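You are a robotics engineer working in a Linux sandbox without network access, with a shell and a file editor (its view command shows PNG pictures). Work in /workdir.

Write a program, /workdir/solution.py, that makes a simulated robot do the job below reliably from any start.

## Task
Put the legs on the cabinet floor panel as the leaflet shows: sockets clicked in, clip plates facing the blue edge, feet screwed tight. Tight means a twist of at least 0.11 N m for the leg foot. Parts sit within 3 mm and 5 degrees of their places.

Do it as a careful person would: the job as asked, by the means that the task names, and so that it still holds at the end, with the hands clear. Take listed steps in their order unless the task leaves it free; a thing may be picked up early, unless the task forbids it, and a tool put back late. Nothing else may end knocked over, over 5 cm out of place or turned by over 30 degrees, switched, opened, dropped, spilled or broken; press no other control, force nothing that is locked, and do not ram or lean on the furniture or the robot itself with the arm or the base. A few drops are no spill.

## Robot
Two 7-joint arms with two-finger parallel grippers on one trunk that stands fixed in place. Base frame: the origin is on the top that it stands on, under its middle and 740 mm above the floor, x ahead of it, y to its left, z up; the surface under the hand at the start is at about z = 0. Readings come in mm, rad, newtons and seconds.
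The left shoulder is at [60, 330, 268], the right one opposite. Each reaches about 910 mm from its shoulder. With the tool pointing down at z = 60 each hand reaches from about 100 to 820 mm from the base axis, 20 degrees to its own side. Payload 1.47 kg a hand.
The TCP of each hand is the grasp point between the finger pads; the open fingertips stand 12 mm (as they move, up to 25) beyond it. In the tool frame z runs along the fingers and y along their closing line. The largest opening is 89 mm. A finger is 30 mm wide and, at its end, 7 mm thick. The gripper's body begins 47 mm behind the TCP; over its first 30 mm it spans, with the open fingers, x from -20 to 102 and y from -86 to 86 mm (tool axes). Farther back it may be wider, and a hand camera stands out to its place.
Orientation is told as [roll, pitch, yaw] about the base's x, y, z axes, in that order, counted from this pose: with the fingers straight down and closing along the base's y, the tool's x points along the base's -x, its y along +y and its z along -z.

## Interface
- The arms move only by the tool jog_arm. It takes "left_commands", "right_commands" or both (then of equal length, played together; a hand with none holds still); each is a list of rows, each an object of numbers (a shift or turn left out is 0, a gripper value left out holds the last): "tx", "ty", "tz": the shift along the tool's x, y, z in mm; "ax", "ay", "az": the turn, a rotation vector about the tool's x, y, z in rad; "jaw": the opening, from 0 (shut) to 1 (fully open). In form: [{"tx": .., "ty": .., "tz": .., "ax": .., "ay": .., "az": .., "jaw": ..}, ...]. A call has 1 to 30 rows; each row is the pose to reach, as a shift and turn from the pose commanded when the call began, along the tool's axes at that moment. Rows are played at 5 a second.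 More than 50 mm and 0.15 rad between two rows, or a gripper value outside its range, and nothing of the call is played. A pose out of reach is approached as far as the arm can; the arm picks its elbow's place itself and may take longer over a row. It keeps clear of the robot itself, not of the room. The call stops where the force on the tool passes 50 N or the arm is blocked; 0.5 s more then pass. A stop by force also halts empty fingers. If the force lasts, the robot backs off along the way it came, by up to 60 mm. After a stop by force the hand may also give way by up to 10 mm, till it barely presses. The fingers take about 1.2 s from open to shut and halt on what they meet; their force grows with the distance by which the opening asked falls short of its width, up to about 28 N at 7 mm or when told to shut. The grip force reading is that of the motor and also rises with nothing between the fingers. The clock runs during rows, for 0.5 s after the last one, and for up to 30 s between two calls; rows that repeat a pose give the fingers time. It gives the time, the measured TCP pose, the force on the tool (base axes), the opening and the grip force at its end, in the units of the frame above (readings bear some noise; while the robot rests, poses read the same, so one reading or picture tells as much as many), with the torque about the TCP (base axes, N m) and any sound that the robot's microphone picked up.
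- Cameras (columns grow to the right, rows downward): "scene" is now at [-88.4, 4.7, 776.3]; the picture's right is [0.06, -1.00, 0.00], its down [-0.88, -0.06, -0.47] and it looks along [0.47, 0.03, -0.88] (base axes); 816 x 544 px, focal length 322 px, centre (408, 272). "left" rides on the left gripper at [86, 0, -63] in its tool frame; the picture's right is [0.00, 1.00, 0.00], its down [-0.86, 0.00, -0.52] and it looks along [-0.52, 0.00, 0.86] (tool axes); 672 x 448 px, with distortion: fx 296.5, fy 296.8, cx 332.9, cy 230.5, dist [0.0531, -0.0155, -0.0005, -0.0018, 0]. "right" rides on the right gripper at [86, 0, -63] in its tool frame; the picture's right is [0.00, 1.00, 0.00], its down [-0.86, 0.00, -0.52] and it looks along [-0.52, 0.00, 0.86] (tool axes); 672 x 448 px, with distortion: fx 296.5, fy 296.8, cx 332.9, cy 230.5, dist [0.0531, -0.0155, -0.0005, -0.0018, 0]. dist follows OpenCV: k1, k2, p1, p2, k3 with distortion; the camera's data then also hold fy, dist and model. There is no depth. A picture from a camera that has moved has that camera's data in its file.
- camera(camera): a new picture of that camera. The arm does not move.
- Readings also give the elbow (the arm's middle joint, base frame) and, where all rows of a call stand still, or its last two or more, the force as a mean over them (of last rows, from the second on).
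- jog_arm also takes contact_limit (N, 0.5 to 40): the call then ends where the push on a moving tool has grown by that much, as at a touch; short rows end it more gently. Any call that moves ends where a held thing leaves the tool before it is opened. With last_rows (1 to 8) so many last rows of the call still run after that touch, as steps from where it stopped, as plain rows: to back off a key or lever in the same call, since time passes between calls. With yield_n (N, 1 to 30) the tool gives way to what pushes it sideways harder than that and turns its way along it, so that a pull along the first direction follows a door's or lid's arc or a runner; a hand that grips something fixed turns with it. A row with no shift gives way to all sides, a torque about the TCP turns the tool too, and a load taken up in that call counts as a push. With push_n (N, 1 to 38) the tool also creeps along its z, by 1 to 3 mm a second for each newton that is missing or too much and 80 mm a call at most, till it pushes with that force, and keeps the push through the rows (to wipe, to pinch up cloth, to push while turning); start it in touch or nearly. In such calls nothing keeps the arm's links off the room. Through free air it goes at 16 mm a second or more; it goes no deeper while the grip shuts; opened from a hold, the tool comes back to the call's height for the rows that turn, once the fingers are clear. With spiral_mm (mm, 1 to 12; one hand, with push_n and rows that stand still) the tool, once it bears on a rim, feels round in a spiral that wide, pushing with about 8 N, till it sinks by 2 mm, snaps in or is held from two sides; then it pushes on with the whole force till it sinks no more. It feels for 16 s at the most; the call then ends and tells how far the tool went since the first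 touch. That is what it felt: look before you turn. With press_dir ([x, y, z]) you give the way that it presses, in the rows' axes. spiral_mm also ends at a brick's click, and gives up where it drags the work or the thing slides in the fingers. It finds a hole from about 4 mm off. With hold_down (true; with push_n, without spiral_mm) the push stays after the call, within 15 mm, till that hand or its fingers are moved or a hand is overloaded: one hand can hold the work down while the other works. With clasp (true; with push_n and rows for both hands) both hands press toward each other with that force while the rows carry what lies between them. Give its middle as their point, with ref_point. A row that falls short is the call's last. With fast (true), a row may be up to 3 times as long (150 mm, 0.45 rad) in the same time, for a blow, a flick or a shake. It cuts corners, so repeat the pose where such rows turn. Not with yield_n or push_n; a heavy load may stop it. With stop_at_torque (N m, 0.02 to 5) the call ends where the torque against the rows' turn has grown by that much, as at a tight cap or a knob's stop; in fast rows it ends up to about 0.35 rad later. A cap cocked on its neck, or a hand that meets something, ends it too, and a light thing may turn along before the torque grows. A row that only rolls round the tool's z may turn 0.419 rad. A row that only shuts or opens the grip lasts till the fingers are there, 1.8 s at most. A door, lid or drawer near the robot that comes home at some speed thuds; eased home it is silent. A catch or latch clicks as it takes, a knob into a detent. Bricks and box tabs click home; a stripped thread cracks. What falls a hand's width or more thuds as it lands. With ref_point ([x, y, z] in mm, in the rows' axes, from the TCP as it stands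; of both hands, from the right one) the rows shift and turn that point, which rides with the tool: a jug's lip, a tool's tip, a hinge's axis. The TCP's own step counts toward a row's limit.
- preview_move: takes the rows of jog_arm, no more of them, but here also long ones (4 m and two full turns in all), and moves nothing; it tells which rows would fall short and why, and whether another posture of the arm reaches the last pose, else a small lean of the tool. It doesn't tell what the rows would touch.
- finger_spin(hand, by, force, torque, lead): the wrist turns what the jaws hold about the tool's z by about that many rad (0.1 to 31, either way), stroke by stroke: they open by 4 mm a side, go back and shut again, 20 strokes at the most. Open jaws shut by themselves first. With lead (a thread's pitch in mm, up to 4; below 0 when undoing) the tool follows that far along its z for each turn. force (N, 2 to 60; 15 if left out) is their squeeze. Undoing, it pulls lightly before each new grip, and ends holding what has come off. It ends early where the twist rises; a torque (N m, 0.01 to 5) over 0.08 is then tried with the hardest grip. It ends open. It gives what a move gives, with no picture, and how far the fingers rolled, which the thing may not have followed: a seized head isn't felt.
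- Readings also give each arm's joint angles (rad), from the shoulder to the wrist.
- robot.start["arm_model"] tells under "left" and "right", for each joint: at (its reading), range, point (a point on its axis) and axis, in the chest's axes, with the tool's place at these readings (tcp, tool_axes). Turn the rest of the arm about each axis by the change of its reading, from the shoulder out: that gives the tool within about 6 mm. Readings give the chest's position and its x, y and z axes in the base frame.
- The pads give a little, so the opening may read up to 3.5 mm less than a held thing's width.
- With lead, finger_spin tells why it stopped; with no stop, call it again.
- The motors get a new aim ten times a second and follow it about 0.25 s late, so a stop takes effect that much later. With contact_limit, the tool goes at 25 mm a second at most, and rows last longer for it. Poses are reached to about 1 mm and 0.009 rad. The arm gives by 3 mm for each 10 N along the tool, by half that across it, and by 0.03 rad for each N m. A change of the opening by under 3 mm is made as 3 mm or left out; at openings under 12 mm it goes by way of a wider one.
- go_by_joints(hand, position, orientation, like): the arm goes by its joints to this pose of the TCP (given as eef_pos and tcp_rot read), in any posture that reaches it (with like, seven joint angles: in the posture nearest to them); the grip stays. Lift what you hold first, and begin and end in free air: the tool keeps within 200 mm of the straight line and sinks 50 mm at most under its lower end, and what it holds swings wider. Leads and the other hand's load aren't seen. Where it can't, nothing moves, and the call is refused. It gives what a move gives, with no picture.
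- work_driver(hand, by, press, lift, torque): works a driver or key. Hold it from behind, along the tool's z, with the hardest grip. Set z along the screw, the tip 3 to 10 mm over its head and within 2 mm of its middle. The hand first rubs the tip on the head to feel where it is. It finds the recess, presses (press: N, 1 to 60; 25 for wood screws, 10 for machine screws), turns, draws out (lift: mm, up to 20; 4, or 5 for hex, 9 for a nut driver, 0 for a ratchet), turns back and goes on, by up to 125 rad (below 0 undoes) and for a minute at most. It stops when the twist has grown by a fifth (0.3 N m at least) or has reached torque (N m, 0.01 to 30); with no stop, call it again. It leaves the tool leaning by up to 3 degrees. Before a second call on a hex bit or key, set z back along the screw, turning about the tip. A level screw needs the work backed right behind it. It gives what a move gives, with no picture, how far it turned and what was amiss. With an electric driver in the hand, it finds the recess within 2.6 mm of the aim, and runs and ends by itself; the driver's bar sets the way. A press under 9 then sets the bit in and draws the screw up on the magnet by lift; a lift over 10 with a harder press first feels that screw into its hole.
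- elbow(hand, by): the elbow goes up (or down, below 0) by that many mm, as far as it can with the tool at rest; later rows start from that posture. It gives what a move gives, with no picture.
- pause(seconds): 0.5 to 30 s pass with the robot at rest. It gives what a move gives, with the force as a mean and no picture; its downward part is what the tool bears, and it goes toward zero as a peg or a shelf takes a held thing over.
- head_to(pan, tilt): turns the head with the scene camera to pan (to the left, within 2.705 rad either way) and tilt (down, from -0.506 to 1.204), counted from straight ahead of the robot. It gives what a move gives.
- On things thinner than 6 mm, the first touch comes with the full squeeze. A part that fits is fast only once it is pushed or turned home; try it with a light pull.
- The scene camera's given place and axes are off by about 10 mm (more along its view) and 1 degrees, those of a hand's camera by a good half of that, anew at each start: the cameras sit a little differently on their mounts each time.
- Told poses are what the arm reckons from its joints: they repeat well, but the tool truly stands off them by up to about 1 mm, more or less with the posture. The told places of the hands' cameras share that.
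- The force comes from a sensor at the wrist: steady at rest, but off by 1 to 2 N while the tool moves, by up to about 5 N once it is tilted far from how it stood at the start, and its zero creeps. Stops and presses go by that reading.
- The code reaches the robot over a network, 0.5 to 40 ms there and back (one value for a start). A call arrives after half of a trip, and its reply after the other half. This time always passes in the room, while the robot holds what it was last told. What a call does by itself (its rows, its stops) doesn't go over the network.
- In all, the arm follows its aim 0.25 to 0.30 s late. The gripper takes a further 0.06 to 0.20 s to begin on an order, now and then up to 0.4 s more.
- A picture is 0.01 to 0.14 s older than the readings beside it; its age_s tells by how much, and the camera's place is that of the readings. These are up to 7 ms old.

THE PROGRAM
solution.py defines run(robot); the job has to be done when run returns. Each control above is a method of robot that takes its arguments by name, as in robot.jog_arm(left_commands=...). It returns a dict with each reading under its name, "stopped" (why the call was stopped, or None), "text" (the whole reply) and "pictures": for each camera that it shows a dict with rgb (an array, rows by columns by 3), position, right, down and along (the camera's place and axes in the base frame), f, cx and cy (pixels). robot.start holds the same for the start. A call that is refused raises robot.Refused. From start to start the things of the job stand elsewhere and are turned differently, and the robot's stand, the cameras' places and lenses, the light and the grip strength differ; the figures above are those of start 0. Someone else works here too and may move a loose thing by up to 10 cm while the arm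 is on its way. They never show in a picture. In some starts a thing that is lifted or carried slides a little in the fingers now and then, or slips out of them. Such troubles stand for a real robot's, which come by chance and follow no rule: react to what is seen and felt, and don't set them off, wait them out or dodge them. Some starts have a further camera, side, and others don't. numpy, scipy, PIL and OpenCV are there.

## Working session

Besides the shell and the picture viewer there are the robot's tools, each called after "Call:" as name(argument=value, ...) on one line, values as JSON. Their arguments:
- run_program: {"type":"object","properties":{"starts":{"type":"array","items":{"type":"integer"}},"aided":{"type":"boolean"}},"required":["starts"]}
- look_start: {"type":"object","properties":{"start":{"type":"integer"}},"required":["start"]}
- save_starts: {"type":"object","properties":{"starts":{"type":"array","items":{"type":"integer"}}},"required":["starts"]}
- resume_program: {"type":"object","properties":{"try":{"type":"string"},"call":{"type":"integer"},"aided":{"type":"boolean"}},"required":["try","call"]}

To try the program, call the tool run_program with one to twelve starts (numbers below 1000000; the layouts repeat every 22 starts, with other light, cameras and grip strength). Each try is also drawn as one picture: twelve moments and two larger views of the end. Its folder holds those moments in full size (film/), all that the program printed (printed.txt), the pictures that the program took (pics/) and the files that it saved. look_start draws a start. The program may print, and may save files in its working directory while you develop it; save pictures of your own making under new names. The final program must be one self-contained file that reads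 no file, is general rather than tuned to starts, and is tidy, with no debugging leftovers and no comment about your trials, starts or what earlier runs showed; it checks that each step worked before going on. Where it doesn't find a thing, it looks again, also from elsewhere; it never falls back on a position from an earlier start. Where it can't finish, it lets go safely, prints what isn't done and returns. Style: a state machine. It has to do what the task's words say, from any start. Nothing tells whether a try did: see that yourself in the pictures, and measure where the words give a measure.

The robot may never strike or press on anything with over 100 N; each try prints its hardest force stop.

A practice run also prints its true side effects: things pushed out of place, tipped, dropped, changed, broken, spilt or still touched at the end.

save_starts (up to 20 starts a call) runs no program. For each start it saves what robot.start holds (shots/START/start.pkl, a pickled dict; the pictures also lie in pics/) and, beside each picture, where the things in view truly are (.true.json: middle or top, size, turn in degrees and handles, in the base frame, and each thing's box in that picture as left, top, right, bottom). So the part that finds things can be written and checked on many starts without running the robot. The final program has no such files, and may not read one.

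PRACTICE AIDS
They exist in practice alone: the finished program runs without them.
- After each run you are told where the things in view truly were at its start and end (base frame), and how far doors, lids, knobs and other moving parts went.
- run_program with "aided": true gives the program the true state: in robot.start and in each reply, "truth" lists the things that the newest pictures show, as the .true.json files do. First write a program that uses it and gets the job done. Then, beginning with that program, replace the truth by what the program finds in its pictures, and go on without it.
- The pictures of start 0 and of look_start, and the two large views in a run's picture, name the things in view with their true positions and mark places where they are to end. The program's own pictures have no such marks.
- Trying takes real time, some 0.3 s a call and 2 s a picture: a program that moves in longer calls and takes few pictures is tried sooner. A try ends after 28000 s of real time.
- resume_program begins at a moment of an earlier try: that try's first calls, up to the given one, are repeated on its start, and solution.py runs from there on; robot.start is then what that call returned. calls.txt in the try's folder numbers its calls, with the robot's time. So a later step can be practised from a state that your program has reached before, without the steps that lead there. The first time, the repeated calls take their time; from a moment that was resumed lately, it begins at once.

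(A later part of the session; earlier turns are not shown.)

```bash
cd /workdir; cat src/e_find.py src/f_room.py
```

```text
# ------------------------------------------------------------------------------- finding parts

def outline(view, pieces, pose, hidden):
    """Points on the silhouette of these pieces, with their pixels and outward normals."""
    points, normals, hulls = [], [], []
    for piece in pieces:
        pixels = view.project(apply(pose, piece))
        order = cv2.convexHull(pixels.astype(np.float32), returnPoints=False)[:, 0]
        sides = np.roll(pixels[order], -1, 0) - pixels[order]
        outward = unit(sides[:, ::-1] * (1, -1))
        hulls.append((outward, (outward * pixels[order]).sum(1)))
        lengths = np.r_[0, np.cumsum(np.linalg.norm(sides, axis=1))]
        at = np.interp(np.arange(1, lengths[-1], max(2.5, lengths[-1] / 150)), lengths, np.arange(len(lengths)))
        side, share = at.astype(int), (at % 1)[:, None]
        points.append(piece[order[side]] * (1 - share) + piece[np.roll(order, -1)[side]] * share)
        normals.append(outward[side])
    points, normals = np.vstack(points), np.vstack(normals)
    pixels = view.project(apply(pose, points))
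    free = np.all([((pixels + normals * step) @ outward.T - levels).max(1) > 0
                   for outward, levels in hulls for step in (0.5, 2.5)], 0)
    shown = free & view.shows(pixels, hidden)
    return points[shown], pixels[shown], normals[shown], shown.sum() / max(free.sum(), 1)


def fit_outline(view, pieces, image, pose, pivot, spread, hidden, reaches):
    """Move a pose till the silhouette lies on the edges where the image rises outward.

    The pose shifts and turns in the pivot frame; spread tells how far it may be off along each of
    the six freedoms. Gives the pose, the share of the outline that lies on an edge, and the share shown."""
    spread, values, local = np.array(spread, float), np.zeros(6), inverse(pivot) @ pose

    def moved(v):
        return pivot @ frame(v[:3] * spread[:3], turn(v[3:] * spread[3:])) @ local

    for reach in reaches:
        points, pixels, normals, shown = outline(view, pieces, moved(values), hidden)
        if len(points) < 12:
            return pose, 0.0, shown
        offsets, rise = view.find_edges(image, pixels, normals, reach)
        strength = ramp(rise, 0.02, max(0.05, 0.6 * np.median(rise)))
        found = (pixels * normals).sum(1) + offsets

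        def misses(v):
            return (view.project(apply(moved(v), points)) * normals).sum(1) - found

        miss = misses(values)
        slopes = np.stack([(misses(values + 0.01 * step) - miss) / 0.01 for step in np.eye(6)], 1)
        change = np.zeros(6)
        for scale in reach * np.array([1, 0.5, 0.25, 0.2, 0.2]):
            weight = 0.5 * strength / (1 + ((miss + slopes @ change) / scale) ** 2)
            change = -np.linalg.solve((slopes.T * weight) @ slopes + np.eye(6), slopes.T @ (weight * miss) + values)
        values = values + change
    return moved(values), np.mean(strength * ramp(-np.abs(misses(values)), -1.6, -0.8)), shown


def fit_part(view, kind, pose, pivot, spread, hidden, reaches=(8, 5, 3, 2.5)):
    """Fit a part's pose; its score is high where both its outline and its colours agree."""
    image = view.warm + kind.darkness * view.bright
    pose, agreement, shown = fit_outline(view, kind.pieces, image, pose, pivot, spread, hidden, reaches)
    colours = likeness(view, kind, pose[None, :3, 3], pose[:3, :3], hidden)[0]
    return Part(kind, pose, agreement * colours * ramp(shown, 0.2, 0.45),
                np.linalg.norm(pose[:3, 3] - view.centre) / max(shown, 0.05))


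def mean_at(view, image, points, hidden):
    """The image's mean at these sets of points; it shrinks where few of a set are shown."""
    pixels = view.project(points)
    shown = view.shows(pixels, hidden)
    return (sample(image, pixels) * shown).sum(-1) / np.maximum(shown.sum(-1), 0.35 * shown.shape[-1])


def likeness(view, kind, places, axes, hidden):
    """How well the colours agree with a part of this kind at each of these places."""
    not_wood = mean_at(view, 1 - view.wood, places[:, None] + kind.inner @ axes.T, hidden)
    tone = mean_at(view, view.dark if kind.darkness > 0 else view.light, places[:, None] + kind.marks @ axes.T, hidden)
    return not_wood * ramp(tone, 0.4, 0.8)


def propose(view, kind, spots, hidden):
    """Poses, standing on some of these spots, at which the colours agree with the kind."""
    if kind is CLIP:
        spots = spots[mean_at(view, view.light, spots[:, None] + circle(22, 19, 12), hidden) > 0.4]
        spots = spots[mean_at(view, view.light, spots[:, None] + circle(5, 10, 5), hidden) < 0.4]
        yaws = np.arange(0, 360, 10) * DEG
    else:
        spots = spots[mean_at(view, 1 - view.wood, spots[:, None] + kind.inner[::7], hidden) > 0.6]
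        yaws = [0.0]
    if not len(spots):
        return []
    scores = np.stack([likeness(view, kind, spots, rot_z(yaw), hidden) for yaw in yaws], 1)
    best, poses = scores.max(1), []
    while best.max() > (0.5 if kind is CLIP else 0.7) and len(poses) < 12:
        index = best.argmax()
        near = np.linalg.norm(spots - spots[index], axis=1) < 18
        poses.append(frame(spots[near & (best > best[index] - 0.02)].mean(0), rot_z(yaws[scores[index].argmax()])))
        best[near] = 0
    return poses


def fit_standing(view, kind, pose, hidden):
    """Fit a part that stands on the table or the panel."""
    return fit_part(view, kind, pose, pose, (8, 8, 0, 0, 0, 0.3 if kind in (LEG, CLIP) else 0), hidden)


def find_parts(view, spots, hidden):
    """The parts that this view shows standing on any of the spots."""
    guesses = [fit_standing(view, kind, pose, hidden) for kind in KINDS for pose in propose(view, kind, spots, hidden)]
    parts, taken = [], np.zeros(hidden.shape, np.uint8)
    for part in sorted(guesses, key=lambda part: -part.score):
        cover = view.cover(part.pieces())
        if part.score > 0.5 and (cover & taken).sum() < 0.5 * cover.sum():
            parts.append(part)
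            taken |= cover
    return parts


def square_yaw(view, pose, hidden):
    """The pose of a socket, turned so that its axes run along the sides of its square hole."""
    patch = block(np.arange(9, 17.1, 0.5), np.linspace(-9, 9, 13), (SOCKET.height,))
    pixels = view.project(np.stack([apply(pose, patch @ rot_z(yaw).T) for yaw in np.arange(360) * DEG]))
    shade = np.log(sample(view.bright, pixels) + 0.05).reshape(360, -1, 13)
    shown = view.shows(pixels, hidden).reshape(360, -1, 13)
    steps = (np.diff(shade, axis=1) * shown[:, 1:] * shown[:, :-1]).mean(2)
    score = (steps ** 2).sum(1).reshape(4, 90).sum(0)
    near = score.argmax() + np.arange(-10, 11)
    weight = np.clip(score[near % 90] - 0.85 * score.max(), 0, None) + 1e-9
    return pose @ frame(axes=rot_z(weight @ near / weight.sum() * DEG))


# ------------------------------------------------------------------------------------ the room

SHOULDER = {"left": np.array([60.0, 330.0, 268.0]), "right": np.array([60.0, -330.0, 268.0])}
BESIDE_TABLE = 30     # the hand stays this close to the table unless it is above ROOM_HEIGHT
ROOM_HEIGHT = 290
MAST = [rings((54, 0), (54, 85)), block((-160, 72), (-27, 27), (80, 108)),
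        np.vstack([circle(20, 108, 8) + (-6, 0, 0), circle(20, 700, 8) + (-185, 0, 0)])]
ARM_FEET = [piece + (*shoulder[:2], 0) for shoulder in SHOULDER.values()
            for piece in (rings((65, 0), (65, 14)), rings((52, 0), (52, 300)), block((-105, 0), (-28, 28), (10, 70)))]


def find_leaflet(views, panel):
    """Pose of the leaflet that stands behind the panel, or None."""
    along, back = np.linspace(-200, 200, 9), np.linspace(-85, 10, 4)
    paper = np.vstack([block((-94,), along, (5,)), block(back, (-206, 206), (0,))])
    wood = np.vstack([block((-102,), along, (0,)), block(back, (-215, 215), (0,))])
    places = block(np.arange(225, 330, 4), np.arange(-110, 111, 4), (0,))
    best = (0.3, None)
    for yaw in np.arange(-9, 9.1, 1.5) * DEG:
        shares = []
        for points in (paper, wood):
            total, seen = 0, 1e-3
            for view in views:
                pixels = view.project(apply(panel, places[:, None] + points @ rot_z(yaw).T))
                total, seen = total + sample(view.wood, pixels) * view.shows(pixels), seen + view.shows(pixels)
            shares.append((total / seen).mean(1))
        scores = shares[1] - shares[0]
        if scores.max() > best[0]:
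            best = (scores.max(), panel @ frame(places[scores.argmax()], rot_z(yaw)))
    return best[1]


def find_table(views, panel):
    """Corners of the rectangle of wood that the panel lies on."""
    grid = Grid((350, 0), 900, 6)
    total, seen = 0, 1e-3
    for view in views:
        value, shown = grid.read(view, view.wood, 0)
        shown *= np.linalg.norm(grid.points - view.centre, axis=-1) < 750
        total, seen = total + value * shown, seen + shown
    wood = cv2.morphologyEx((total > 0.6 * seen).astype(np.uint8), cv2.MORPH_OPEN, np.ones((7, 7), np.uint8))
    labels = cv2.connectedComponents(wood)[1]
    top = labels == labels.flat[np.linalg.norm(grid.points - panel[:3, 3], axis=-1).argmin()]
    return cv2.boxPoints(cv2.minAreaRect(grid.points[top][:, :2].astype(np.float32)))


class Room:
    """What is known of the table and of everything on it."""

    def __init__(self, panel, leaflet, table):
        self.panel, self.parts = panel, []
        self.rim = ConvexHull(table).equations
        self.standing = MAST + ARM_FEET + [apply(panel, clamp) for clamp in CLAMPS]
        if leaflet is not None:
            self.standing.append(apply(leaflet, LEAFLET))
        board = apply(panel, block(PANEL_HALF[0] * np.array([-1, 1]), PANEL_HALF[1] * np.array([-1, 1]), (0, PANEL_TOP)))
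        self.fixed = [Solid(corners) for corners in self.standing + [board]]
        spots = Grid(table.mean(0), 900, 4).points.reshape(-1, 3)
        self.spots = spots[self.beyond_rim(spots) < -12]
        self.spots[:, 2] = self.level(self.spots)

    def beyond_rim(self, points):
        return (points[..., :2] @ self.rim[:, :2].T + self.rim[:, 2]).max(-1)

    def level(self, points):
        """Height of the surface under the points."""
        return PANEL_TOP * (np.abs(apply(inverse(self.panel), points)[..., :2]) < PANEL_HALF).all(-1)

    def gaps(self, points, skip=()):
        """Distances of the points from everything but the arms and the parts to skip."""
        beside_table = np.maximum(BESIDE_TABLE - self.beyond_rim(points), points[..., 2] - ROOM_HEIGHT)
        return np.min([points[..., 2], beside_table] + [solid.gaps(points) for solid in self.fixed]
                      + [part.gaps(points) for part in self.parts if part not in skip], 0)

    def hole(self, index):
        return self.panel @ frame((*HOLES[index], 0))

    def fitted(self, kind, hole):
        return next((part for part in self.parts if part.kind is kind and part.hole == hole), None)

    def hidden(self, view, but=None):
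        """Mask of the pixels that show the fingers, the fixed things or fitted parts."""
        fitted = [piece for part in self.parts if part.hole is not None and part is not but for piece in part.pieces()]
        return view.fingers | view.cover(self.standing + fitted, 3)

    def loose(self, kind=None):
        return [part for part in self.parts if part.hole is None and kind in (None, part.kind)]

    def take_in(self, view, hidden):
        """Bring the list of loose parts up to date with a view."""
        spots = self.spots[np.linalg.norm(self.spots - view.centre, axis=1) < 1.7 * view.centre[2]]
        found = find_parts(view, spots[view.shows(view.project(spots), view.fingers * 0)], hidden)
        found = [part for part in found if self.beyond_rim(part.middle()) < -10]
        for part in self.loose():
            pixels = view.project(apply(part.pose, part.kind.inner))
            shown = view.shows(pixels, hidden)
            if shown.mean() > 0.7 and sample(view.wood, pixels[shown]).mean() > 0.6:
                self.parts.remove(part)
        for part in found:
            same = [old for old in self.loose() if flat_distance(old.middle(), part.middle()) < 30]
            if not same:
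                self.parts.append(part)
            elif (part.score / part.seen_from > same[0].score / same[0].seen_from
                  or part.score > 0.75 and part.kind is same[0].kind and flat_distance(same[0].middle(), part.middle()) > 8):
                vars(same[0]).update(vars(part))
        return found
```

```bash
cd /workdir; cat src/g_body.py src/h_arm.py
```

```text
# -------------------------------------------------------------------------- the arms' geometry

MIRROR = {"left": np.array([-1.0, 1, -1, 1, -1, 1, -1]), "right": np.ones(7)}
OUTWARD = {"left": 1, "right": -1}
JOINT_LOW = np.array([-2.9, -1.2, -2.9, 0.15, -2.9, -0.5, -2.9])
JOINT_HIGH = np.array([2.9, 1.9, 2.9, 3.14, 2.9, 2.9, 2.9])
UPPER_ARM, FOREARM, WRIST = np.array([[52.5, 0, 293], [-77.5, 0, 342.5], [-76, 0, 246.8]])
FLANGE_TURN = np.diag([-1.0, -1.0, 1.0])


def link_axes(hand, joints):
    """Axes of the shoulder, the upper arm, the forearm, the wrist and the tool."""
    q = joints * MIRROR[hand]
    upper = rot_z(q[0]) @ rot_y(q[1]) @ rot_z(q[2])
    fore = upper @ rot_y(q[3])
    wrist = fore @ rot_z(q[4]) @ rot_y(q[5])
    return rot_z(q[0]), upper, fore, wrist, wrist @ rot_z(q[6]) @ FLANGE_TURN


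def tool_pose(hand, joints):
    _, upper, fore, wrist, tool = link_axes(hand, joints)
    return frame(SHOULDER[hand] + upper @ UPPER_ARM + fore @ FOREARM + wrist @ WRIST, tool)


def posture(hand, pose):
    """The joint angles with the least twist of the arm that reach the pose, or None."""
    reach, flange = pose[:3, 3] - SHOULDER[hand], pose[:3, :3] @ FLANGE_TURN
    lengths = np.linalg.norm(UPPER_ARM), np.linalg.norm(FOREARM)
    best = (0.8, None)
    for swing in np.array([0, 4, -4, 8, -8, 14, -14, 20, -20, 28, -28, 36, -36, 46, -46]) * DEG:
        q7 = wrap(np.pi - heading(flange.T @ reach) + swing)
        wrist = flange @ rot_z(-q7)
        span = wrist.T @ reach - WRIST
        bend = (span @ span - lengths[0] ** 2 - lengths[1] ** 2) / (2 * lengths[0] * lengths[1])
        if abs(bend) > 1:
            continue
        q4 = np.arctan2(UPPER_ARM[0], UPPER_ARM[2]) - np.arctan2(FOREARM[0], FOREARM[2]) + np.arccos(bend)
        rise = (rot_y(-q4) @ UPPER_ARM + FOREARM)[2] / np.hypot(span[0], span[2])
        if abs(rise) > 1:
            continue
        for sign in (1, -1):
            q6 = wrap(sign * np.arccos(rise) - np.arctan2(span[0], span[2]))
            q5 = wrap(heading(rot_y(-q4) @ UPPER_ARM + FOREARM) - heading(rot_y(q6) @ span))
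            upper = wrist @ rot_y(-q6) @ rot_z(-q5) @ rot_y(-q4)
            lean = 1 if upper[2, 0] < 0 else -1
            q = np.array([heading(lean * upper[:, 2]), lean * np.arccos(np.clip(upper[2, 2], -1, 1)),
                          np.arctan2(lean * upper[2, 1], -lean * upper[2, 0]), q4, q5, q6, q7])
            if (q > JOINT_LOW).all() and (q < JOINT_HIGH).all() and q[2] ** 2 + q5 ** 2 < best[0]:
                best = (q[2] ** 2 + q5 ** 2, q * MIRROR[hand])
        if best[0] < 1e-3:
            break
    return best[1]


def balls(centres, radius):
    return np.c_[centres, np.full(len(centres), radius)]


def hand_balls(opening):
    """Balls (x, y, z, radius) that fill the gripper, in the tool frame; the bulky parts have some slack."""
    pad, tip = opening / 2, finger_reach(opening)
    sides = np.array([-1, 1])
    elbow = np.array([46 + 0.35 * opening, tip - 73 - 0.08 * opening])
    link = np.linspace((pad + 9, tip - 44), elbow, 4)
    return np.vstack([balls(block((-11.5, -4, 4, 11.5), sides * (pad + 3.5), (tip - 3.5,)), 3.6),
                      balls(block((-9, 0, 9), sides * (pad + 7), tip - np.array([15, 25, 35])), 7.5),
                      *[balls(block((-7, 7), sides * y, (z,)), 12) for y, z in link],
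                      balls(block((0,), (-40, -14, 14, 40), (-72,)), 26),
                      balls(block((0,), (-25, 25), (-105, -130)), 37),
                      balls(block((0,), (0,), (-165, -200, -235)), 46),
                      balls([[94, 0, -80], [66, 0, -104], [-40, 0, -100]], 28)])


def arm_balls(hand, joints):
    """Balls that fill the arm: first the shoulder and the upper arm (7), then the rest."""
    shoulder, upper, fore, wrist, _ = link_axes(hand, joints)
    root = SHOULDER[hand]
    elbow = root + upper @ UPPER_ARM
    end = elbow + fore @ FOREARM
    knee = elbow + fore @ (FOREARM * (1, 0, 0.2))
    across = np.array([[-1.0], [0], [1]]) * 50
    return np.vstack([balls(root + across * shoulder[:, 1], 60), balls(np.linspace(root, elbow, 6)[1:5], 62),
                      balls(elbow + across * fore[:, 1], 55), balls(np.linspace(knee, end, 5)[:4], 52),
                      balls(end + across * wrist[:, 1], 50)])


def placed(pose, spheres):
    return np.c_[apply(pose, spheres[:, :3]), spheres[:, 3]]


def ball_gap(first, second):
    return (np.linalg.norm(first[:, None, :3] - second[:, :3], axis=-1) - first[:, 3:] - second[:, 3]).min()


def tool_axes(camera_heading, lean=0.0):
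    """Fingers down with the camera toward this heading; a lean above 0 tips the camera's side down."""
    return rot_z(camera_heading + np.pi) @ TOOL_DOWN @ rot_y(-lean)


def station(hand, outward, radius, height, lean=0.0):
    """A pose at this heading and distance from the arm's foot, with the camera on the far side."""
    angle = outward * OUTWARD[hand]
    return frame(SHOULDER[hand] * (1, 1, 0) + rot_z(angle) @ (radius, 0, height), tool_axes(angle, lean))


# ------------------------------------------------------------------------------ moving an arm

FULL_OPENING = 89.0
ROWS_PER_CALL = 18
WAY_MARGIN = 22.0


class Setback(Exception):
    """A step did not go as planned."""


class Arm:
    """One arm with its gripper, its camera and what it holds."""

    def __init__(self, robot, hand, readings):
        self.robot, self.hand, self.readings = robot, hand, readings
        self.eye = Eye()
        self.load = None    # the part in the fingers, with its pose in the tool frame
        self.room = self.other = None

    # Readings

    def read(self, name):
        return np.array(self.readings[f"{self.hand}_{name}"], float)

    def pose(self):
        return frame(self.read("eef_pos"), Rotation.from_euler("xyz", self.read("tcp_rot")).as_matrix() @ TOOL_DOWN)

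    def opening(self):
        return float(self.read("opening"))

    def look(self):
        picture = self.robot.camera(camera=self.hand)["pictures"][self.hand]
        return View(picture, self.eye, self.pose(), self.opening())

    def holds(self, width):
        return width - 5 < self.opening() < width + 3

    # Plain moves

    def call(self, control, **arguments):
        try:
            reply = getattr(self.robot, control)(**arguments)
        except self.robot.Refused as refusal:
            raise Setback(f"{control} was refused: {refusal}") from None
        self.readings.update(reply)
        return reply

    def play(self, rows, **options):
        reply = self.call("jog_arm", **{f"{self.hand}_commands": rows}, **options)
        if self.load and self.opening() < self.load.kind.width - 8:
            raise Setback(f"the {self.load.kind.name} slipped out of the fingers")
        return reply

    def rows(self, poses, **extra):
        steps = [inverse(self.pose()) @ pose for pose in poses]
        return [dict(zip(("tx", "ty", "tz", "ax", "ay", "az"), np.r_[step[:3, 3], turn_vector(step[:3, :3])].tolist()), **extra)
                for step in steps]

    def follow(self, poses, **options):
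        """Go through the poses; tells why the robot stopped, if it did."""
        for first in range(0, len(poses), ROWS_PER_CALL):
            batch = line(self.pose(), poses[first], 48, 0.14) + poses[first + 1:first + ROWS_PER_CALL]
            stopped = self.play(self.rows(batch), **options)["stopped"]
            if stopped:
                return stopped
        return None

    def go(self, poses):
        stopped = self.follow(poses)
        miss = inverse(poses[-1]) @ self.pose()
        if stopped or np.linalg.norm(miss[:3, 3]) > 10 or np.linalg.norm(turn_vector(miss[:3, :3])) > 4 * DEG:
            raise Setback(f"the {self.hand} arm did not arrive: {stopped or 'it fell short'}")

    def move(self, pose, step=30):
        self.go(line(self.pose(), pose, step))

    def settle(self, pose):
        """Go to the pose and take out what is left of the error."""
        for _ in range(3):
            self.go(line(self.pose(), pose, 20) + [pose])
            if np.linalg.norm(self.pose()[:3, 3] - pose[:3, 3]) < 0.3:
                break

    def feel(self, pose, step, limit):
        """Go slowly toward the pose; tells whether the hand met something."""
        return self.follow(line(self.pose(), pose, step), contact_limit=limit) is not None

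    def grip(self, opening):
        self.play([{"jaw": float(np.clip(opening / FULL_OPENING, 0, 1))}])

    def release(self, room=12):
        self.load = None
        self.grip(self.opening() + room)

    def unload(self, zero):
        """Rise till the hand no longer pushes down."""
        for _ in range(4):
            push = self.read("contact_force")[2] - zero[2]
            if push < 3:
                break
            self.move(shifted(self.pose(), UP * 0.3 * push))

    def fly(self, pose):
        """Go by the joints, high above the table, and end in the plain posture."""
        angles = Rotation.from_matrix(pose[:3, :3] @ TOOL_DOWN).as_euler("xyz")
        reply = self.call("go_by_joints", hand=self.hand, position=pose[:3, 3].tolist(), orientation=angles.tolist(),
                          like=posture(self.hand, pose).tolist())
        if reply["stopped"]:
            raise Setback(f"the {self.hand} arm did not arrive: {reply['stopped']}")

    # Planning

    def hand_gaps(self, poses, opening, skip=(), load=None):
        """For each pose, the room around the gripper and its load."""
        spheres = hand_balls(opening)
        if load:
            spheres = np.vstack([spheres, balls(apply(load.pose, np.vstack(load.kind.pieces)[::5]), 0)])
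        points = np.stack([apply(pose, spheres[:, :3]) for pose in poses])
        return (self.room.gaps(points, skip) - spheres[:, 3]).min(1)

    def gaps(self, poses, opening, skip=(), load=None):
        """For each pose, the room around the whole arm; a pose out of reach has none."""
        gaps = self.hand_gaps(poses, opening, skip, load)
        other = np.vstack([arm_balls(self.other.hand, self.other.read("joint angles")),
                           placed(self.other.pose(), hand_balls(FULL_OPENING))])
        for index, pose in enumerate(poses):
            joints = posture(self.hand, pose)
            if joints is None:
                gaps[index:] = -np.inf
                break
            arm, hand = arm_balls(self.hand, joints), placed(pose, hand_balls(opening))
            gaps[index] = min(gaps[index], (self.room.gaps(arm[6:, :3]) - arm[6:, 3]).min(),
                              ball_gap(np.vstack([hand, arm]), other), ball_gap(hand, arm[:7]))
        return gaps

    def swing(self, start, goal):
        """Poses along the way on which all joints turn evenly, or None."""
        first, last = posture(self.hand, start), posture(self.hand, goal)
        if first is None or last is None:
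            return None
        poses = [start]
        fine = [tool_pose(self.hand, joints) for joints in np.linspace(first, last, 120)]
        for pose, following in zip(fine, fine[1:]):
            if len(line(poses[-1], following, 40)) > 1:
                poses.append(pose)
        return poses[1:] + [goal]

    def route(self, goal):
        """The lowest free way to the goal: up, across and down; or None."""
        start, opening = self.pose(), self.opening()
        margin = min(WAY_MARGIN, self.gaps([goal, start], opening, load=self.load).clip(2).min() - 1)
        for by_way_of in ([], [station(self.hand, 0, 360, 0)]):
            for height in np.arange(min(start[2, 3], goal[2, 3]), 440, 30):
                stops = [shifted(pose, UP * max(0, height - pose[2, 3])) for pose in [start] + by_way_of + [goal]]
                legs = [self.swing(a, b) for a, b in zip(stops, stops[1:])]
                if None in legs:
                    continue
                poses = line(start, stops[0], 40) + sum(legs, []) + line(stops[-1], goal, 40)
                if (self.hand_gaps(poses, opening, load=self.load).min() >= margin
                        and self.gaps(poses, opening, load=self.load).min() >= margin):
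                    return poses
        return None

    def travel(self, goal):
        poses = self.route(goal)
        if poses is None:
            raise Setback(f"the {self.hand} arm has no free way")
        self.go(poses)
```

```bash
cd /workdir; cat src/i_plan.py src/j_job.py; cat dev/debug.py
```

```text
# --------------------------------------------------------------------------- grips and places

HOVER = 100.0         # how far behind its grip the hand first looks at a part
HOVER_AT_PLACE = 75.0
PALM = 45.0           # how far a thing may reach up between the fingers, behind the TCP
LEANS = np.array([20, -20, 30, -30, 40, -40]) * DEG


@dataclass
class Grip:
    """A way of gripping a part; the pose is the tool's, in the part's frame."""
    pose: np.ndarray
    width: float
    lean: float
    opening: float = 0.0
    room: float = 0.0


def backed(pose, distance):
    return pose @ frame((0, 0, -distance))


def grips(part, leans):
    """All ways of gripping a part that stands upright, from above."""
    kind = part.kind
    if kind is CLIP:
        ways = [(side + off * DEG, 0.0, kind.width) for side in (0, np.pi) for off in (0, -8, 8, -16, 16)]
        ways += [(side, 7.0, 56.0) for side in (QUARTER, -QUARTER) if len(leans) > 1]
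    else:
        ways = [(angle, 0.0, kind.width) for angle in np.arange(0, 360, 10) * DEG]
    for lean in leans:
        tips = max(kind.tips, (17.5 if kind is SOCKET else 3.5) + 15 * abs(np.sin(lean)))
        for angle, shift, width in ways:
            yield Grip(backed(frame((shift, 0, tips), tool_axes(angle, lean)), finger_reach(width)), width, lean)


def awkwardness(arm, pose):
    """A cost for the turn of the camera toward the arm's own shoulder."""
    return 1.5 * abs(wrap(yaw_of(pose) - heading(pose[:3, 3] - SHOULDER[arm.hand])))


def lift_way(pose):
    raised = shifted(pose, UP * 25)
    return line(pose, raised, 13) + line(raised, backed(raised, HOVER - 25), 25)


def grip_is_free(arm, part, grip):
    pose = part.pose @ grip.pose
    load = Part(part.kind, inverse(grip.pose))
    return (arm.gaps(line(backed(pose, HOVER), pose, 20), grip.opening, [part]).min() > 1.5
            and arm.gaps(lift_way(pose)[1:], grip.width, [part], load).min() > 1.5)


def best_grip(arm, part, leans, suits=lambda grip: True):
    """The grip with the most room around it that the arm can make and that suits, or None."""
    if flat_distance(part.middle(), SHOULDER[arm.hand]) > (725 if len(leans) == 1 else 850):
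        return None
    options = []
    for slack in (14, 7):
        ways = list(grips(part, leans))
        for width in {grip.width for grip in ways}:
            alike = [grip for grip in ways if grip.width == width]
            for grip, room in zip(alike, arm.hand_gaps([part.pose @ grip.pose for grip in alike], width + slack, [part])):
                grip.opening, grip.room = width + slack, min(room, 10) + slack / 2
                options += [grip] if room > 1.5 else []
    options.sort(key=lambda grip: awkwardness(arm, part.pose @ grip.pose) + 8 * abs(grip.lean) - grip.room)
    return next((grip for grip in options if posture(arm.hand, part.pose @ grip.pose) is not None
                 and grip_is_free(arm, part, grip) and suits(grip)), None)


def seat_pose(room, kind, hole):
    """Where a part belongs; a leg lies square with its socket and a clip's plate faces the blue edge."""
    if kind is LEG:
        return shifted(room.fitted(SOCKET, hole).pose, UP * (LEG.seat - SOCKET.seat))
    return room.hole(hole) @ frame(UP * kind.seat, rot_z(np.pi))


def best_turn(arm, load, hole):
    """The turn about its axis with which the arm can best set the load into its place, or None."""
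    kind, room = load.kind, arm.room
    stack = [part for part in room.parts if part.hole == hole]
    options = []
    for angle in {CLIP: [0.0], FOOT: np.arange(12) * 30 * DEG}.get(kind, np.arange(4) * QUARTER):
        home = seat_pose(room, kind, hole) @ frame(axes=rot_z(angle)) @ inverse(load.pose)
        way = line(shifted(home, UP * (kind.rim - kind.seat + HOVER_AT_PLACE)), home, 30)
        gap = arm.gaps(way, kind.width + 12, stack).min()
        if gap > 3:
            off_panel = flat_distance(apply(home, (86, 0, 0)), room.panel[:3, 3])
            options.append((awkwardness(arm, home) + off_panel / 15 - min(gap, 25), angle))
    return min(options)[1] if options else None


def best_rest(arm, load):
    """A free pose on the panel where the arm can put its load down for either hand to take, or None."""
    room = arm.room
    places = sorted(block((0, -35, 35), (0, -45, 45, -80, 80), (PANEL_TOP,)), key=np.linalg.norm)
    for place in places:
        options = [room.panel @ frame(place, rot_z(angle)) for angle in np.arange(0, 360, 15) * DEG]
        if any(part.gaps(options[0][None, :3, 3] + UP * 10)[0] < 55 for part in room.parts):
            continue
        for rest in sorted(options, key=lambda rest: awkwardness(arm, rest @ inverse(load.pose))):
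            home = rest @ inverse(load.pose)
            if arm.gaps([home] + lift_way(home), load.kind.width + 16).min() > 2:
                return rest
    return None


# ------------------------------------------------------------------------------------- the job

SURVEY_HEADINGS = np.array([35, -5, -45, -80]) * DEG
MOST_SETBACKS = 25


def parking(hand):
    return station(hand, 30 * DEG, 270, 350)


def lookout(hand, outward, radius=330):
    """A pose from which the camera looks straight down."""
    return station(hand, outward, radius, 400, -28 * DEG)


def upright(pose):
    """The pose with its tilt taken out."""
    return frame(pose[:3, 3], rot_z(yaw_of(pose)))


class Job:
    """The state machine: each state does its step and returns the next state."""

    def __init__(self, robot):
        readings = dict(robot.start)
        self.arms = [Arm(robot, hand, readings) for hand in HANDS]
        self.arms[0].other, self.arms[1].other = self.arms[::-1]
        self.room = self.arm = self.part = self.grip = self.hole = self.turn = self.target = None
        self.setbacks = self.searches = 0

    def run(self):
        state = self.survey
        while state:
            try:
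                state = state()
            except Setback as setback:
                print("Setback:", setback)
                self.setbacks += 1
                state = self.recover if self.room and self.setbacks <= MOST_SETBACKS else None
        self.report()

    # What is left to do

    def open_steps(self):
        if self.room is None:
            return [(kind, hole) for kind in KINDS for hole in range(kind.count)]
        return [(kind, hole) for kind in KINDS for hole in range(kind.count) if not self.room.fitted(kind, hole)]

    def report(self):
        steps = self.open_steps()
        print("Not done: " + ", ".join(f"{kind.name} {hole + 1}" for kind, hole in steps) if steps else "All parts are fitted.")

    # Shared moves

    def park(self, arm):
        if np.linalg.norm(arm.pose()[:3, 3] - parking(arm.hand)[:3, 3]) > 20:
            arm.grip(FULL_OPENING)
            arm.travel(parking(arm.hand))
            arm.fly(parking(arm.hand))

    def hidden(self, view, arm, but=None):
        mask = self.room.hidden(view, but)
        if arm.load:
            mask |= view.cover([apply(view.tool, piece) for piece in arm.load.pieces()], 5)
        return mask

    def look_around(self, arm):
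        view = arm.look()
        return view, self.room.take_in(view, self.hidden(view, arm))

    def measure_load(self, view, first=False):
        """Find how the part lies in the fingers now."""
        load, tool = self.arm.load, view.tool
        kind, pose = load.kind, tool @ load.pose
        pivot = frame(apply(tool, (0, 0, 14)), tool[:3, :3])
        twist = {LEG: 0.3 if first else 0.03, CLIP: 0.05}.get(kind, 0)
        starts = [pose @ frame(axes=rot_z(angle * DEG)) for angle in ((0, 22, 45, 67) if kind is LEG and first else (0,))]
        fit = max((fit_part(view, kind, start, pivot, (0.5, 0.2, 0.4, 0, 0.004, twist), view.fingers, (6, 4, 2.5))
                   for start in starts), key=lambda part: part.score)
        slid = fit_part(view, kind, fit.pose, pivot, (3, 0.3, 4, 0, 0.08, twist), view.fingers, (24, 16, 8, 4, 2.5))
        if slid.score > fit.score + 0.15:
            fit = slid
        if kind is SOCKET:
            fit.pose = square_yaw(view, fit.pose, view.fingers)
        load.pose, load.score = inverse(tool) @ fit.pose, fit.score
        return fit, slid

    def measure_fitted(self, view, panel, part):
        """Fit a fitted part in a view in which the panel appears at the given pose."""
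        pose = panel @ inverse(self.room.panel) @ part.pose
        twist = 0.1 if part.kind is CLIP else 0
        fit = fit_part(view, part.kind, pose, pose, (0.4, 0.4, 2, 0.01, 0.01, twist), self.hidden(view, self.arm, part))
        if part.kind is SOCKET:
            fit.pose = square_yaw(view, fit.pose, self.hidden(view, self.arm, part))
        return fit

    # States

    def survey(self):
        """Find the panel, calibrate the cameras on it and list the parts."""
        for arm in self.arms:
            arm.move(shifted(arm.pose(), UP * max(0, 350 - arm.pose()[2, 3])))
            arm.fly(parking(arm.hand))
        high, low = [], []
        for arm in self.arms:
            for outward in SURVEY_HEADINGS:
                arm.fly(lookout(arm.hand, outward))
                high.append(arm.look())
            arm.fly(parking(arm.hand))
            low.append(arm.look())
        panel, contrast = search_panel(high)
        panel, agreement = calibrate(high, panel)
        if contrast < 0.3 or agreement < 0.6:
            raise Setback("the panel was not found")
        panel = face_blue_edge(high, panel)
        self.room = Room(panel, find_leaflet(high + low, panel), find_table(high + low, panel))
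        for view in high + low:
            self.room.take_in(view, self.room.hidden(view))
        for arm in self.arms:
            arm.room = self.room
        self.views = high + low
        return self.calibrate_closely

    def calibrate_closely(self):
        """Look at the panel from near by and from all sides, for an exact calibration."""
        for arm in self.arms:
            for angle, back in ((0, 40), (QUARTER, 60), (-QUARTER, 60), (0.75 * np.pi, 20), (-0.75 * np.pi, 20)):
                pose = self.room.panel @ frame(axes=rot_z(angle)) @ frame((-back, 0, 200), tool_axes(0))
                if arm.gaps([pose], FULL_OPENING)[0] > WAY_MARGIN and arm.route(pose):
                    arm.travel(pose)
                    self.views.append(arm.look())
            self.park(arm)
        self.room.panel, _ = calibrate(self.views, self.room.panel)
        return self.choose

    def choose(self):
        """Settle on the next part, the hand that takes it and the place where it goes."""
        steps = self.open_steps()
        if not steps:
            return self.finish
        kind = steps[0][0]
        holes = [hole for other, hole in steps if other is kind]
        parts = sorted(self.room.loose(kind), key=lambda part: -part.score)
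        options = []
        for hole in holes:
            middle = self.room.hole(hole)[:3, 3]
            arms = [arm for arm in self.arms if 215 < flat_distance(middle, SHOULDER[arm.hand]) < 720]
            options += [(len(arms), part.pose[2, 3] < 10, arm is not self.arm, flat_distance(middle, SHOULDER[arm.hand]),
                         hole, arm, part) for arm in arms for part in parts]
        for *_, hole, arm, part in sorted(options, key=lambda option: option[:4]):
            if best_grip(arm, part, [0.0]):
                self.park(arm.other)
                grip = best_grip(arm, part, [0.0], lambda grip: best_turn(arm, Part(kind, inverse(grip.pose)), hole) is not None)
                if grip:
                    self.arm, self.part, self.grip, self.hole = arm, part, grip, hole
                    return self.pick
        for part in parts:
            for arm in sorted(self.arms, key=lambda arm: flat_distance(part.middle(), SHOULDER[arm.hand])):
                self.park(arm.other)
                grip = best_grip(arm, part, np.r_[0, LEANS])
                if grip:
                    self.arm, self.part, self.grip, self.hole = arm, part, grip, None
                    return self.pick
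        return self.search

    def search(self):
        """Look over the whole table again, each time from somewhere else."""
        self.searches += 1
        if self.searches > 6:
            return self.finish
        for arm in self.arms:
            self.park(arm)
        for arm in self.arms:
            for outward in SURVEY_HEADINGS + (self.searches % 3 - 1) * 15 * DEG:
                arm.fly(lookout(arm.hand, outward, 330 + 60 * (self.searches % 2)))
                self.look_around(arm)
            arm.fly(parking(arm.hand))
            self.look_around(arm)
        return self.choose

    def pick(self):
        """Look at the part from above and once more just before the fingers pass it, then lift it."""
        arm, part, grip = self.arm, self.part, self.grip
        arm.grip(grip.opening)
        arm.travel(backed(part.pose @ grip.pose, HOVER))
        clear = (part.kind.height + 10 - apply(grip.pose, (0, 0, finger_reach(grip.opening)))[2]) / np.cos(grip.lean) + 15 * abs(np.tan(grip.lean))
        for distance in (clear, 0):
            expected = part.pose
            view, _ = self.look_around(arm)
            fit = fit_standing(view, part.kind, expected, self.hidden(view, arm))
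            if part in self.room.parts and fit.score < 0.3 and flat_distance(part.pose[:3, 3], expected[:3, 3]) < 8:
                self.room.parts.remove(part)
            if fit.score >= 0.3:
                part.pose = fit.pose if part.kind is CLIP else frame(fit.pose[:3, 3], expected[:3, :3])
            if fit.score < 0.3 or part not in self.room.parts or not grip_is_free(arm, part, grip):
                arm.move(backed(expected @ grip.pose, HOVER))
                return self.choose
            if distance:
                arm.move(backed(part.pose @ grip.pose, distance))
        pose = part.pose @ grip.pose
        arm.settle(backed(pose, clear))
        if arm.feel(pose, 4, 6):
            raise Setback(f"the fingers met something on their way to the {part.kind.name}")
        arm.grip(0)
        if not arm.holds(grip.width):
            raise Setback(f"the fingers did not close on the {part.kind.name}")
        held = inverse(arm.pose()) @ part.pose
        held[1, 3] = inverse(grip.pose)[1, 3]
        self.room.parts.remove(part)
        arm.load = Part(part.kind, held)
        arm.go(lift_way(pose))
        self.measure_load(arm.look(), first=True)
        return self.put_down if self.hole is None else self.aim

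    def put_down(self):
        """Stand the part on the panel, where either hand can take it from straight above."""
        arm = self.arm
        rest = best_rest(arm, arm.load)
        if rest is None:
            raise Setback("there is no free spot on the panel")
        arm.travel(lift_way(rest @ inverse(arm.load.pose))[-1])
        self.measure_load(arm.look())
        kind, home = arm.load.kind, rest @ inverse(arm.load.pose)
        arm.go(lift_way(home)[::-1][:-1])
        arm.feel(shifted(home, UP * 6), 4, 4)
        arm.feel(shifted(home, -UP * 6), 1, 2.5)
        self.room.parts.append(Part(kind, rest, seen_from=1000))
        arm.release()
        arm.move(backed(arm.pose(), HOVER))
        return self.choose

    def aim(self):
        """Carry the part over its place and measure both in one picture."""
        arm, room, kind = self.arm, self.room, self.arm.load.kind
        angle = best_turn(arm, arm.load, self.hole)
        if angle is None or tilt_of(arm.pose() @ arm.load.pose) > 8 * DEG:
            return self.put_down
        seat = seat_pose(room, kind, self.hole) @ frame(axes=rot_z(angle))
        arm.travel(shifted(seat, UP * (kind.rim - kind.seat + HOVER_AT_PLACE)) @ inverse(arm.load.pose))
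        view = arm.look()
        self.measure_load(view)
        panel = refit_panel(view, room.panel, seat[:3, 3] * (1, 1, 0) + UP * PANEL_TOP, self.hidden(view, arm))
        target = panel @ inverse(room.panel) @ seat
        if kind is not SOCKET:
            base = self.measure_fitted(view, panel, room.fitted(SOCKET if kind is LEG else LEG, self.hole))
            target[:2, 3] = base.pose[:2, 3]
            if kind is LEG:
                target[:3, :3] = rot_z(wrap(yaw_of(base.pose) - yaw_of(target), QUARTER)) @ target[:3, :3]
        if kind is not CLIP:
            target[:3, :3] = rot_z(yaw_of(arm.pose() @ arm.load.pose) + wrap(yaw_of(target) - yaw_of(arm.pose() @ arm.load.pose), QUARTER))
        self.target = target
        return self.insert

    def insert(self):
        """Lower the part by feel; where it meets the rim, the torque tells which way to go."""
        arm, kind = self.arm, self.arm.load.kind
        home = self.target @ inverse(arm.load.pose)
        rim = shifted(home, UP * (kind.rim - kind.seat))
        lowest = max(home[2, 3] - 2, LEG.seat + LEG.height - PALM) if kind is CLIP else home[2, 3] - 2
        if kind is CLIP:
            arm.settle(shifted(rim, UP * 32))
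            arm.feel(shifted(rim, UP * 5), 3, 3)
        offset = np.zeros(3)
        for attempt in range(8):
            arm.settle(shifted(rim, offset + UP * 4))
            self.zero, torque = arm.read("contact_force"), arm.read("ft_torque")
            limit = {LEG: 8, CLIP: 2.5}.get(kind, 4)
            if not arm.feel(shifted(rim, offset - UP * 7), 1, limit):
                arm.feel(shifted(rim, offset + UP * (lowest - rim[2, 3])), 3 if kind is CLIP else 1.2, limit)
            if arm.pose()[2, 3] < rim[2, 3] - 5.5:
                return {SOCKET: self.click, FOOT: self.screw}.get(kind, self.let_go)
            reply = arm.play([{"tz": 2.5}] * 3)
            if arm.pose()[2, 3] < rim[2, 3] - 5.5:
                return {SOCKET: self.click, FOOT: self.screw}.get(kind, self.let_go)
            force, torque = arm.read("contact_force") - self.zero, arm.read("ft_torque") - torque
            lever = arm.load.pose[2, 3]
            contact = np.array([-lever * force[0] - torque[1], torque[0] - lever * force[1], 0])
            offset += unit(contact) * (0.9 if kind in (CLIP, FOOT) else -0.9)
            arm.move(shifted(arm.pose(), UP * 7))
        raise Setback(f"the {kind.name} did not go in")

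    def click(self):
        """Push the socket home."""
        arm = self.arm
        for push in (30, 38):
            if "snap" in str(arm.play([{"tz": 0}] * 8, push_n=push).get("heard")):
                break
        else:
            print("no snap")
        return self.let_go

    def screw(self):
        """Turn the foot down its thread till it is tight."""
        arm = self.arm
        arm.load = None
        for _ in range(4):
            reply = arm.call("finger_spin", hand=arm.hand, by=31, force=18, torque=0.3, lead=3)
            if reply["stopped"]:
                break
        if "twist" not in str(reply["stopped"]):
            raise Setback("the foot did not get tight")
        self.room.parts.append(Part(FOOT, seat_pose(self.room, FOOT, self.hole), hole=self.hole))
        return self.check

    def let_go(self):
        arm, kind = self.arm, self.arm.load.kind
        arm.unload(self.zero)
        pose = seat_pose(self.room, kind, self.hole)
        self.room.parts.append(Part(kind, pose, hole=self.hole))
        arm.release(8)
        return self.check

    def check(self):
        """Back away and see that the part sits in its place."""
        arm, room = self.arm, self.room
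        part = room.parts[-1]
        arm.move(shifted(arm.pose(), UP * 30))
        arm.move(shifted(arm.pose(), UP * 60))
        view = arm.look()
        panel = refit_panel(view, room.panel, part.pose[:3, 3] * (1, 1, 0) + UP * PANEL_TOP, self.hidden(view, arm))
        fit = self.measure_fitted(view, panel, part)
        self.checked = inverse(panel @ inverse(room.panel) @ part.pose) @ fit.pose, fit.score
        if part.kind is SOCKET:
            part.pose = frame(part.pose[:3, 3], rot_z(yaw_of(fit.pose)))
        return self.choose

    def recover(self):
        for arm in self.arms:
            if arm.load and arm.opening() > arm.load.kind.width - 8:
                arm.move(shifted(arm.pose(), UP * 60))
                self.arm = arm
                return self.put_down
            arm.load = None
        if self.arm:
            self.arm.grip(max(self.arm.opening(), 66))
            self.arm.move(backed(self.arm.pose(), 60))
            self.look_around(self.arm)
        return self.choose

    def finish(self):
        for arm in self.arms:
            self.park(arm)


def run(robot):
    Job(robot).run()


# ---- dev only
import pickle, time, traceback
LOG = []
TRUTH = {}
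def _r(a, n=1): return np.round(np.asarray(a, float), n).tolist()
def _p(pose): return f"{_r(pose[:3,3])} {_r(turn_vector(pose[:3,:3])/DEG)}"
def _held(pose): 
    R = pose[:3,:3]; return f"{_r(pose[:3,3],2)} ax{_r(R[:2,2]/DEG)} yaw{np.arctan2(R[1,0],R[0,0])/DEG:.1f}"
_print = print
_file = open('debug.txt', 'w')
def dbg(*a): _print(*a, file=_file, flush=True)
def print(*a): _print(*a); dbg('PRINT', *a)
def _wrap(cls, name, after=None, before=None):
    f = getattr(cls, name)
    def g(self, *a, **k):
        if before: before(self, *a, **k)
        r = f(self, *a, **k)
        if after: after(self, r, *a, **k)
        return r
    g.__name__ = name
    setattr(cls, name, g)
_n = [0]
def _call(self, r, control, **k):
    _n[0] += 1
    opts = {a: b for a, b in k.items() if not a.endswith('commands') and a not in ('hand', 'position', 'orientation', 'like')}
    rows = k.get(self.hand + '_commands')
    dbg(f"   {_n[0]} t{r['t']:.0f} {self.hand[0]} {control[:4]} {len(rows) if rows else ''} {opts or ''} {_r(self.read('eef_pos'))} {_r(self.read('tcp_rot')/DEG)} F{_r(self.read('contact_force'))} T{_r(self.read('ft_torque'),2)} op{self.opening()} q{_r(self.read('joint angles'),1)}", (r['stopped'] or '')[:90], r.get('heard') or '')
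_wrap(Arm, 'call', _call)
def _look(self, v):
    _n[0] += 1
    LOG.append(dict(n=_n[0], hand=self.hand, tool=v.tool, opening=v.opening, mount=self.eye.mount.copy(), gain=self.eye.gain.copy(), state=CUR[0],
                    load=self.load and (self.load.kind.name, self.load.pose.copy()), panel=self.room and self.room.panel,
                    parts=self.room and [(p.kind.name, p.pose.copy(), p.hole, p.score) for p in self.room.parts], standing=self.room and self.room.standing, rim=self.room and self.room.rim))
    dbg(f"   {_n[0]} look")
_wrap(Arm, 'look', _look)
CUR = ['']
def _state(name):
    def before(self):
        CUR[0] = name
        dbg(f"== {name} cpu{time.process_time():.0f}", *( (self.arm.hand, self.part.kind.name, _r(self.part.pose[:3,3]), 'hole', self.hole, f'lean {self.grip.lean/DEG:.0f} room {self.grip.room:.0f} op {self.grip.opening}') if name == 'pick' else ()))
        if name == 'choose': dbg('  loose', [(p.kind.name[0], *_r(p.pose[:2,3], 0), round(float(p.score), 1)) for p in self.room.loose()])
    _wrap(Job, name, before=before)
for _s in [n for n in vars(Job) if n in 'survey calibrate_closely choose search pick put_down aim insert click screw let_go check recover finish inspect trim_clip'.split()]: _state(_s)
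_fp = fit_part
def fit_part(view, kind, pose, pivot, spread, hidden, *a):
    r = _fp(view, kind, pose, pivot, spread, hidden, *a)
    if spread[2]: dbg(f"  fit {kind.name} s{r.score:.2f} sp{spread[0]} in tool {_held(inverse(view.tool) @ r.pose)} moved {_p(inverse(pose) @ r.pose)}")
    return r
_rp = refit_panel
def refit_panel(view, panel, near, hidden):
    r = _rp(view, panel, near, hidden); dbg('  panel', _r(apply(r @ inverse(panel), near) - near, 2), round(wrap(yaw_of(r) - yaw_of(panel)) / DEG, 2)); return r
_run = run
def run(robot):
    try: _run(robot)
    except Exception: print(traceback.format_exc())
    finally: pickle.dump(LOG, open('views.pkl', 'wb'))
```

```bash
cd /workdir; cat dev/t14.py; cat dev/sv.py; cat dev/data.py; ls runs; ls runs/016_start1 | head; ls shots/1 shots/1/pics
```

```text
from sv import *
C=pickle.load(open('cal.pkl','rb')); R=data.survey_runs(); K={k.name:k for k in S.KINDS}
try: W=pickle.load(open('world.pkl','rb'))
except Exception:
    W=[]
    for d in R:
        L,T=data.load(d,['top0','top35','top-35','park']); eyes={h:S.Eye(*C[d]['eyes'][h]) for h in S.HANDS}; V=views(L,eyes); P=C[d]['panel']
        W.append((P,S.find_leaflet(V,P),S.find_table(V,P),T))
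    pickle.dump(W,open('world.pkl','wb'))
class Fake:
    class Refused(Exception): pass
    def __init__(s):
        s.start={'stopped':None}; s.p={}; s.rows=0
        for h in S.HANDS: s.set(h,S.parking(h)); s.start[h+'_opening']=89.
    def set(s,h,p):
        s.p[h]=p; q=S.posture(h,p); assert q is not None,p
        s.start.update({h+'_eef_pos':p[:3,3],h+'_tcp_rot':S.Rotation.from_matrix(p[:3,:3]@S.TOOL_DOWN).as_euler('xyz'),h+'_joint angles':q})
    def jog_arm(s,**k):
        h=[h for h in S.HANDS if h+'_commands' in k][0]; p0=s.p[h]; last=np.zeros(6); assert len(k[h+'_commands'])<=30
        for r in k[h+'_commands']:
            v=np.array([r.get(n,0) for n in('tx','ty','tz','ax','ay','az')]); assert np.linalg.norm((v-last)[:3])<=50 and np.linalg.norm((v-last)[3:])<=.15,(v,last); last=v
            s.set(h,p0@S.frame(v[:3],S.turn(v[3:]))); s.rows+=1
            if 'jaw' in r: s.start[h+'_opening']=r['jaw']*89
        return s.start
    def go_by_joints(s,hand,position,orientation,like): s.set(hand,S.tool_pose(hand,np.array(like))); return s.start
def sim(k,verbose=False):
    P,lf,tb,T=W[k]; room=S.Room(P,lf,tb); room.parts=[S.Part(K[t['kind']],truth_pose(t)) for t in T if t['kind']!='leaflet']
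    rb=Fake(); J=S.Job(rb); J.room=room
    for a in J.arms: a.room=room
    out=[]; t0=time.time()
    for it in range(30):
        st=J.choose()
        if st.__name__!='pick': out.append(st.__name__); break
        arm,part,g=J.arm,J.part,J.grip; tag=f"{arm.hand[0]}{part.kind.name[0].upper()}"
        try:
            arm.grip(g.opening); pose=part.pose@g.pose; arm.travel(S.backed(pose,S.HOVER)); arm.move(pose); arm.grip(g.width); room.parts.remove(part); arm.load=S.Part(part.kind,S.inverse(g.pose)); arm.go(S.lift_way(pose))
            if J.hole is None:
                rest=S.best_rest(arm,arm.load); arm.travel(S.lift_way(rest@g.pose)[-1]); arm.load=None; room.parts.append(S.Part(part.kind,rest)); tag+=f"~{g.lean/S.DEG:.0f}"
            else:
                a=S.best_turn(arm,arm.load,J.hole); seat=S.seat_pose(room,part.kind,J.hole)@S.frame(axes=S.rot_z(a)); arm.travel(S.shifted(seat,S.UP*(part.kind.rim-part.kind.seat+S.HOVER_AT_PLACE))@g.pose)
                arm.load=None; room.parts.append(S.Part(part.kind,seat,hole=J.hole)); tag+=str(J.hole)
            if g.room<12: tag+=f"({g.room-(g.opening-g.width)/2:.0f}/{g.opening-g.width:.0f})"
        except S.Setback as e: out.append(tag+str(part.pose[:2,3].round())+str(e)); break
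        out.append(tag)
    print(k,' '.join(out),f'rows {rb.rows} {time.time()-t0:.0f}s',[(p.kind.name,p.pose[:2,3].round().tolist()) for p in room.loose() if p.kind is J.open_steps()[0][0]] if J.open_steps() else '',flush=True)
    return J
if __name__=='__main__':
    for k in [int(a) for a in sys.argv[1:]] or range(22): sim(k)
import sys,glob,types,time,numpy as np,cv2,pickle
sys.path.insert(0,'/workdir/dev')
import data
np.set_printoptions(suppress=True,linewidth=200,precision=2)
S=types.ModuleType('S'); sys.modules['S']=S
exec(compile(''.join(open(f).read() for f in sorted(glob.glob('/workdir/src/*.py'))),'solution.py','exec'),S.__dict__)
def tool(st,h): return S.frame(st[h+'_eef_pos'],S.Rotation.from_euler('xyz',st[h+'_tcp_rot']).as_matrix()@S.TOOL_DOWN)
def views(L,eyes):
    out=[]
    for l in L:
        h=l['hand']; v=S.View(l['pic'],eyes[h],tool(l['st'],h),l['st'][h+'_opening']); v.tag=l['tag']; v.hand=h; v.file=l['file']; out.append(v)
    return out
def truth_pose(t):
    yaw=(t['yaw']-(90 if t['kind']=='clip' else 0))*S.DEG; K={k.name:k for k in S.KINDS}[t['kind']]
    return S.frame((t['centre'][0],t['centre'][1],t['foot_top_z'][0]),S.rot_z(yaw))@S.frame((-7.5 if t['kind']=='clip' else 0,0,0))
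import glob,pickle,json,cv2,numpy as np
KIND={'cabinet leg':'leg','leg socket':'socket','leg foot':'foot','toe kick clip':'clip','leaflet':'leaflet'}
def loadpic(f):
    p=json.load(open(f[:-4]+'.json')); p['rgb']=cv2.imread(f)[:,:,::-1].copy(); return p
def survey_runs(): return sorted(glob.glob('/workdir/runs/01[678]_start*'),key=lambda d:int(d.split('start')[-1])%22)
def load(d,tags=None):
    log=pickle.load(open(d+'/log.pkl','rb'))
    fs=[f for f in sorted(glob.glob(d+'/pics/*.png')) if '/000_' not in f]
    assert len(fs)==len(log),(d,len(fs),len(log))
    tr={}
    for f,l in zip(fs,log):
        l['file']=f
        if tags is None or l['tag'] in tags: l['pic']=loadpic(f)
        for t in l['truth'] or []: tr[t['name'],tuple(t['centre'])]=dict(t,kind=KIND[t['name']])
    return [l for l in log if 'pic' in l],list(tr.values())
002_start1
004_start0
005_start0
006_start0
007_start0
008_start0
009_start0
010_start0
011_start0
012_start0
013_start0
014_start0
015_start0
016_start1
016_start11
016_start13
016_start3
017_start44
017_start46
017_start48
017_start49
017_start50
017_start51
017_start52
017_start53
017_start54
018_start56
018_start58
018_start59
018_start60
018_start61
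018_start62
018_start63
018_start64
018_start65
calls.txt
film
film.png
log.pkl
pics
printed.txt
solution.py
shots/1:
pics
start.pkl

shots/1/pics:
000_left.json
000_left.png
000_left.true.json
000_right.json
000_right.png
000_right.true.json
000_scene.json
000_scene.png
000_scene.true.json
000_side.json
000_side.png
000_side.true.json
```

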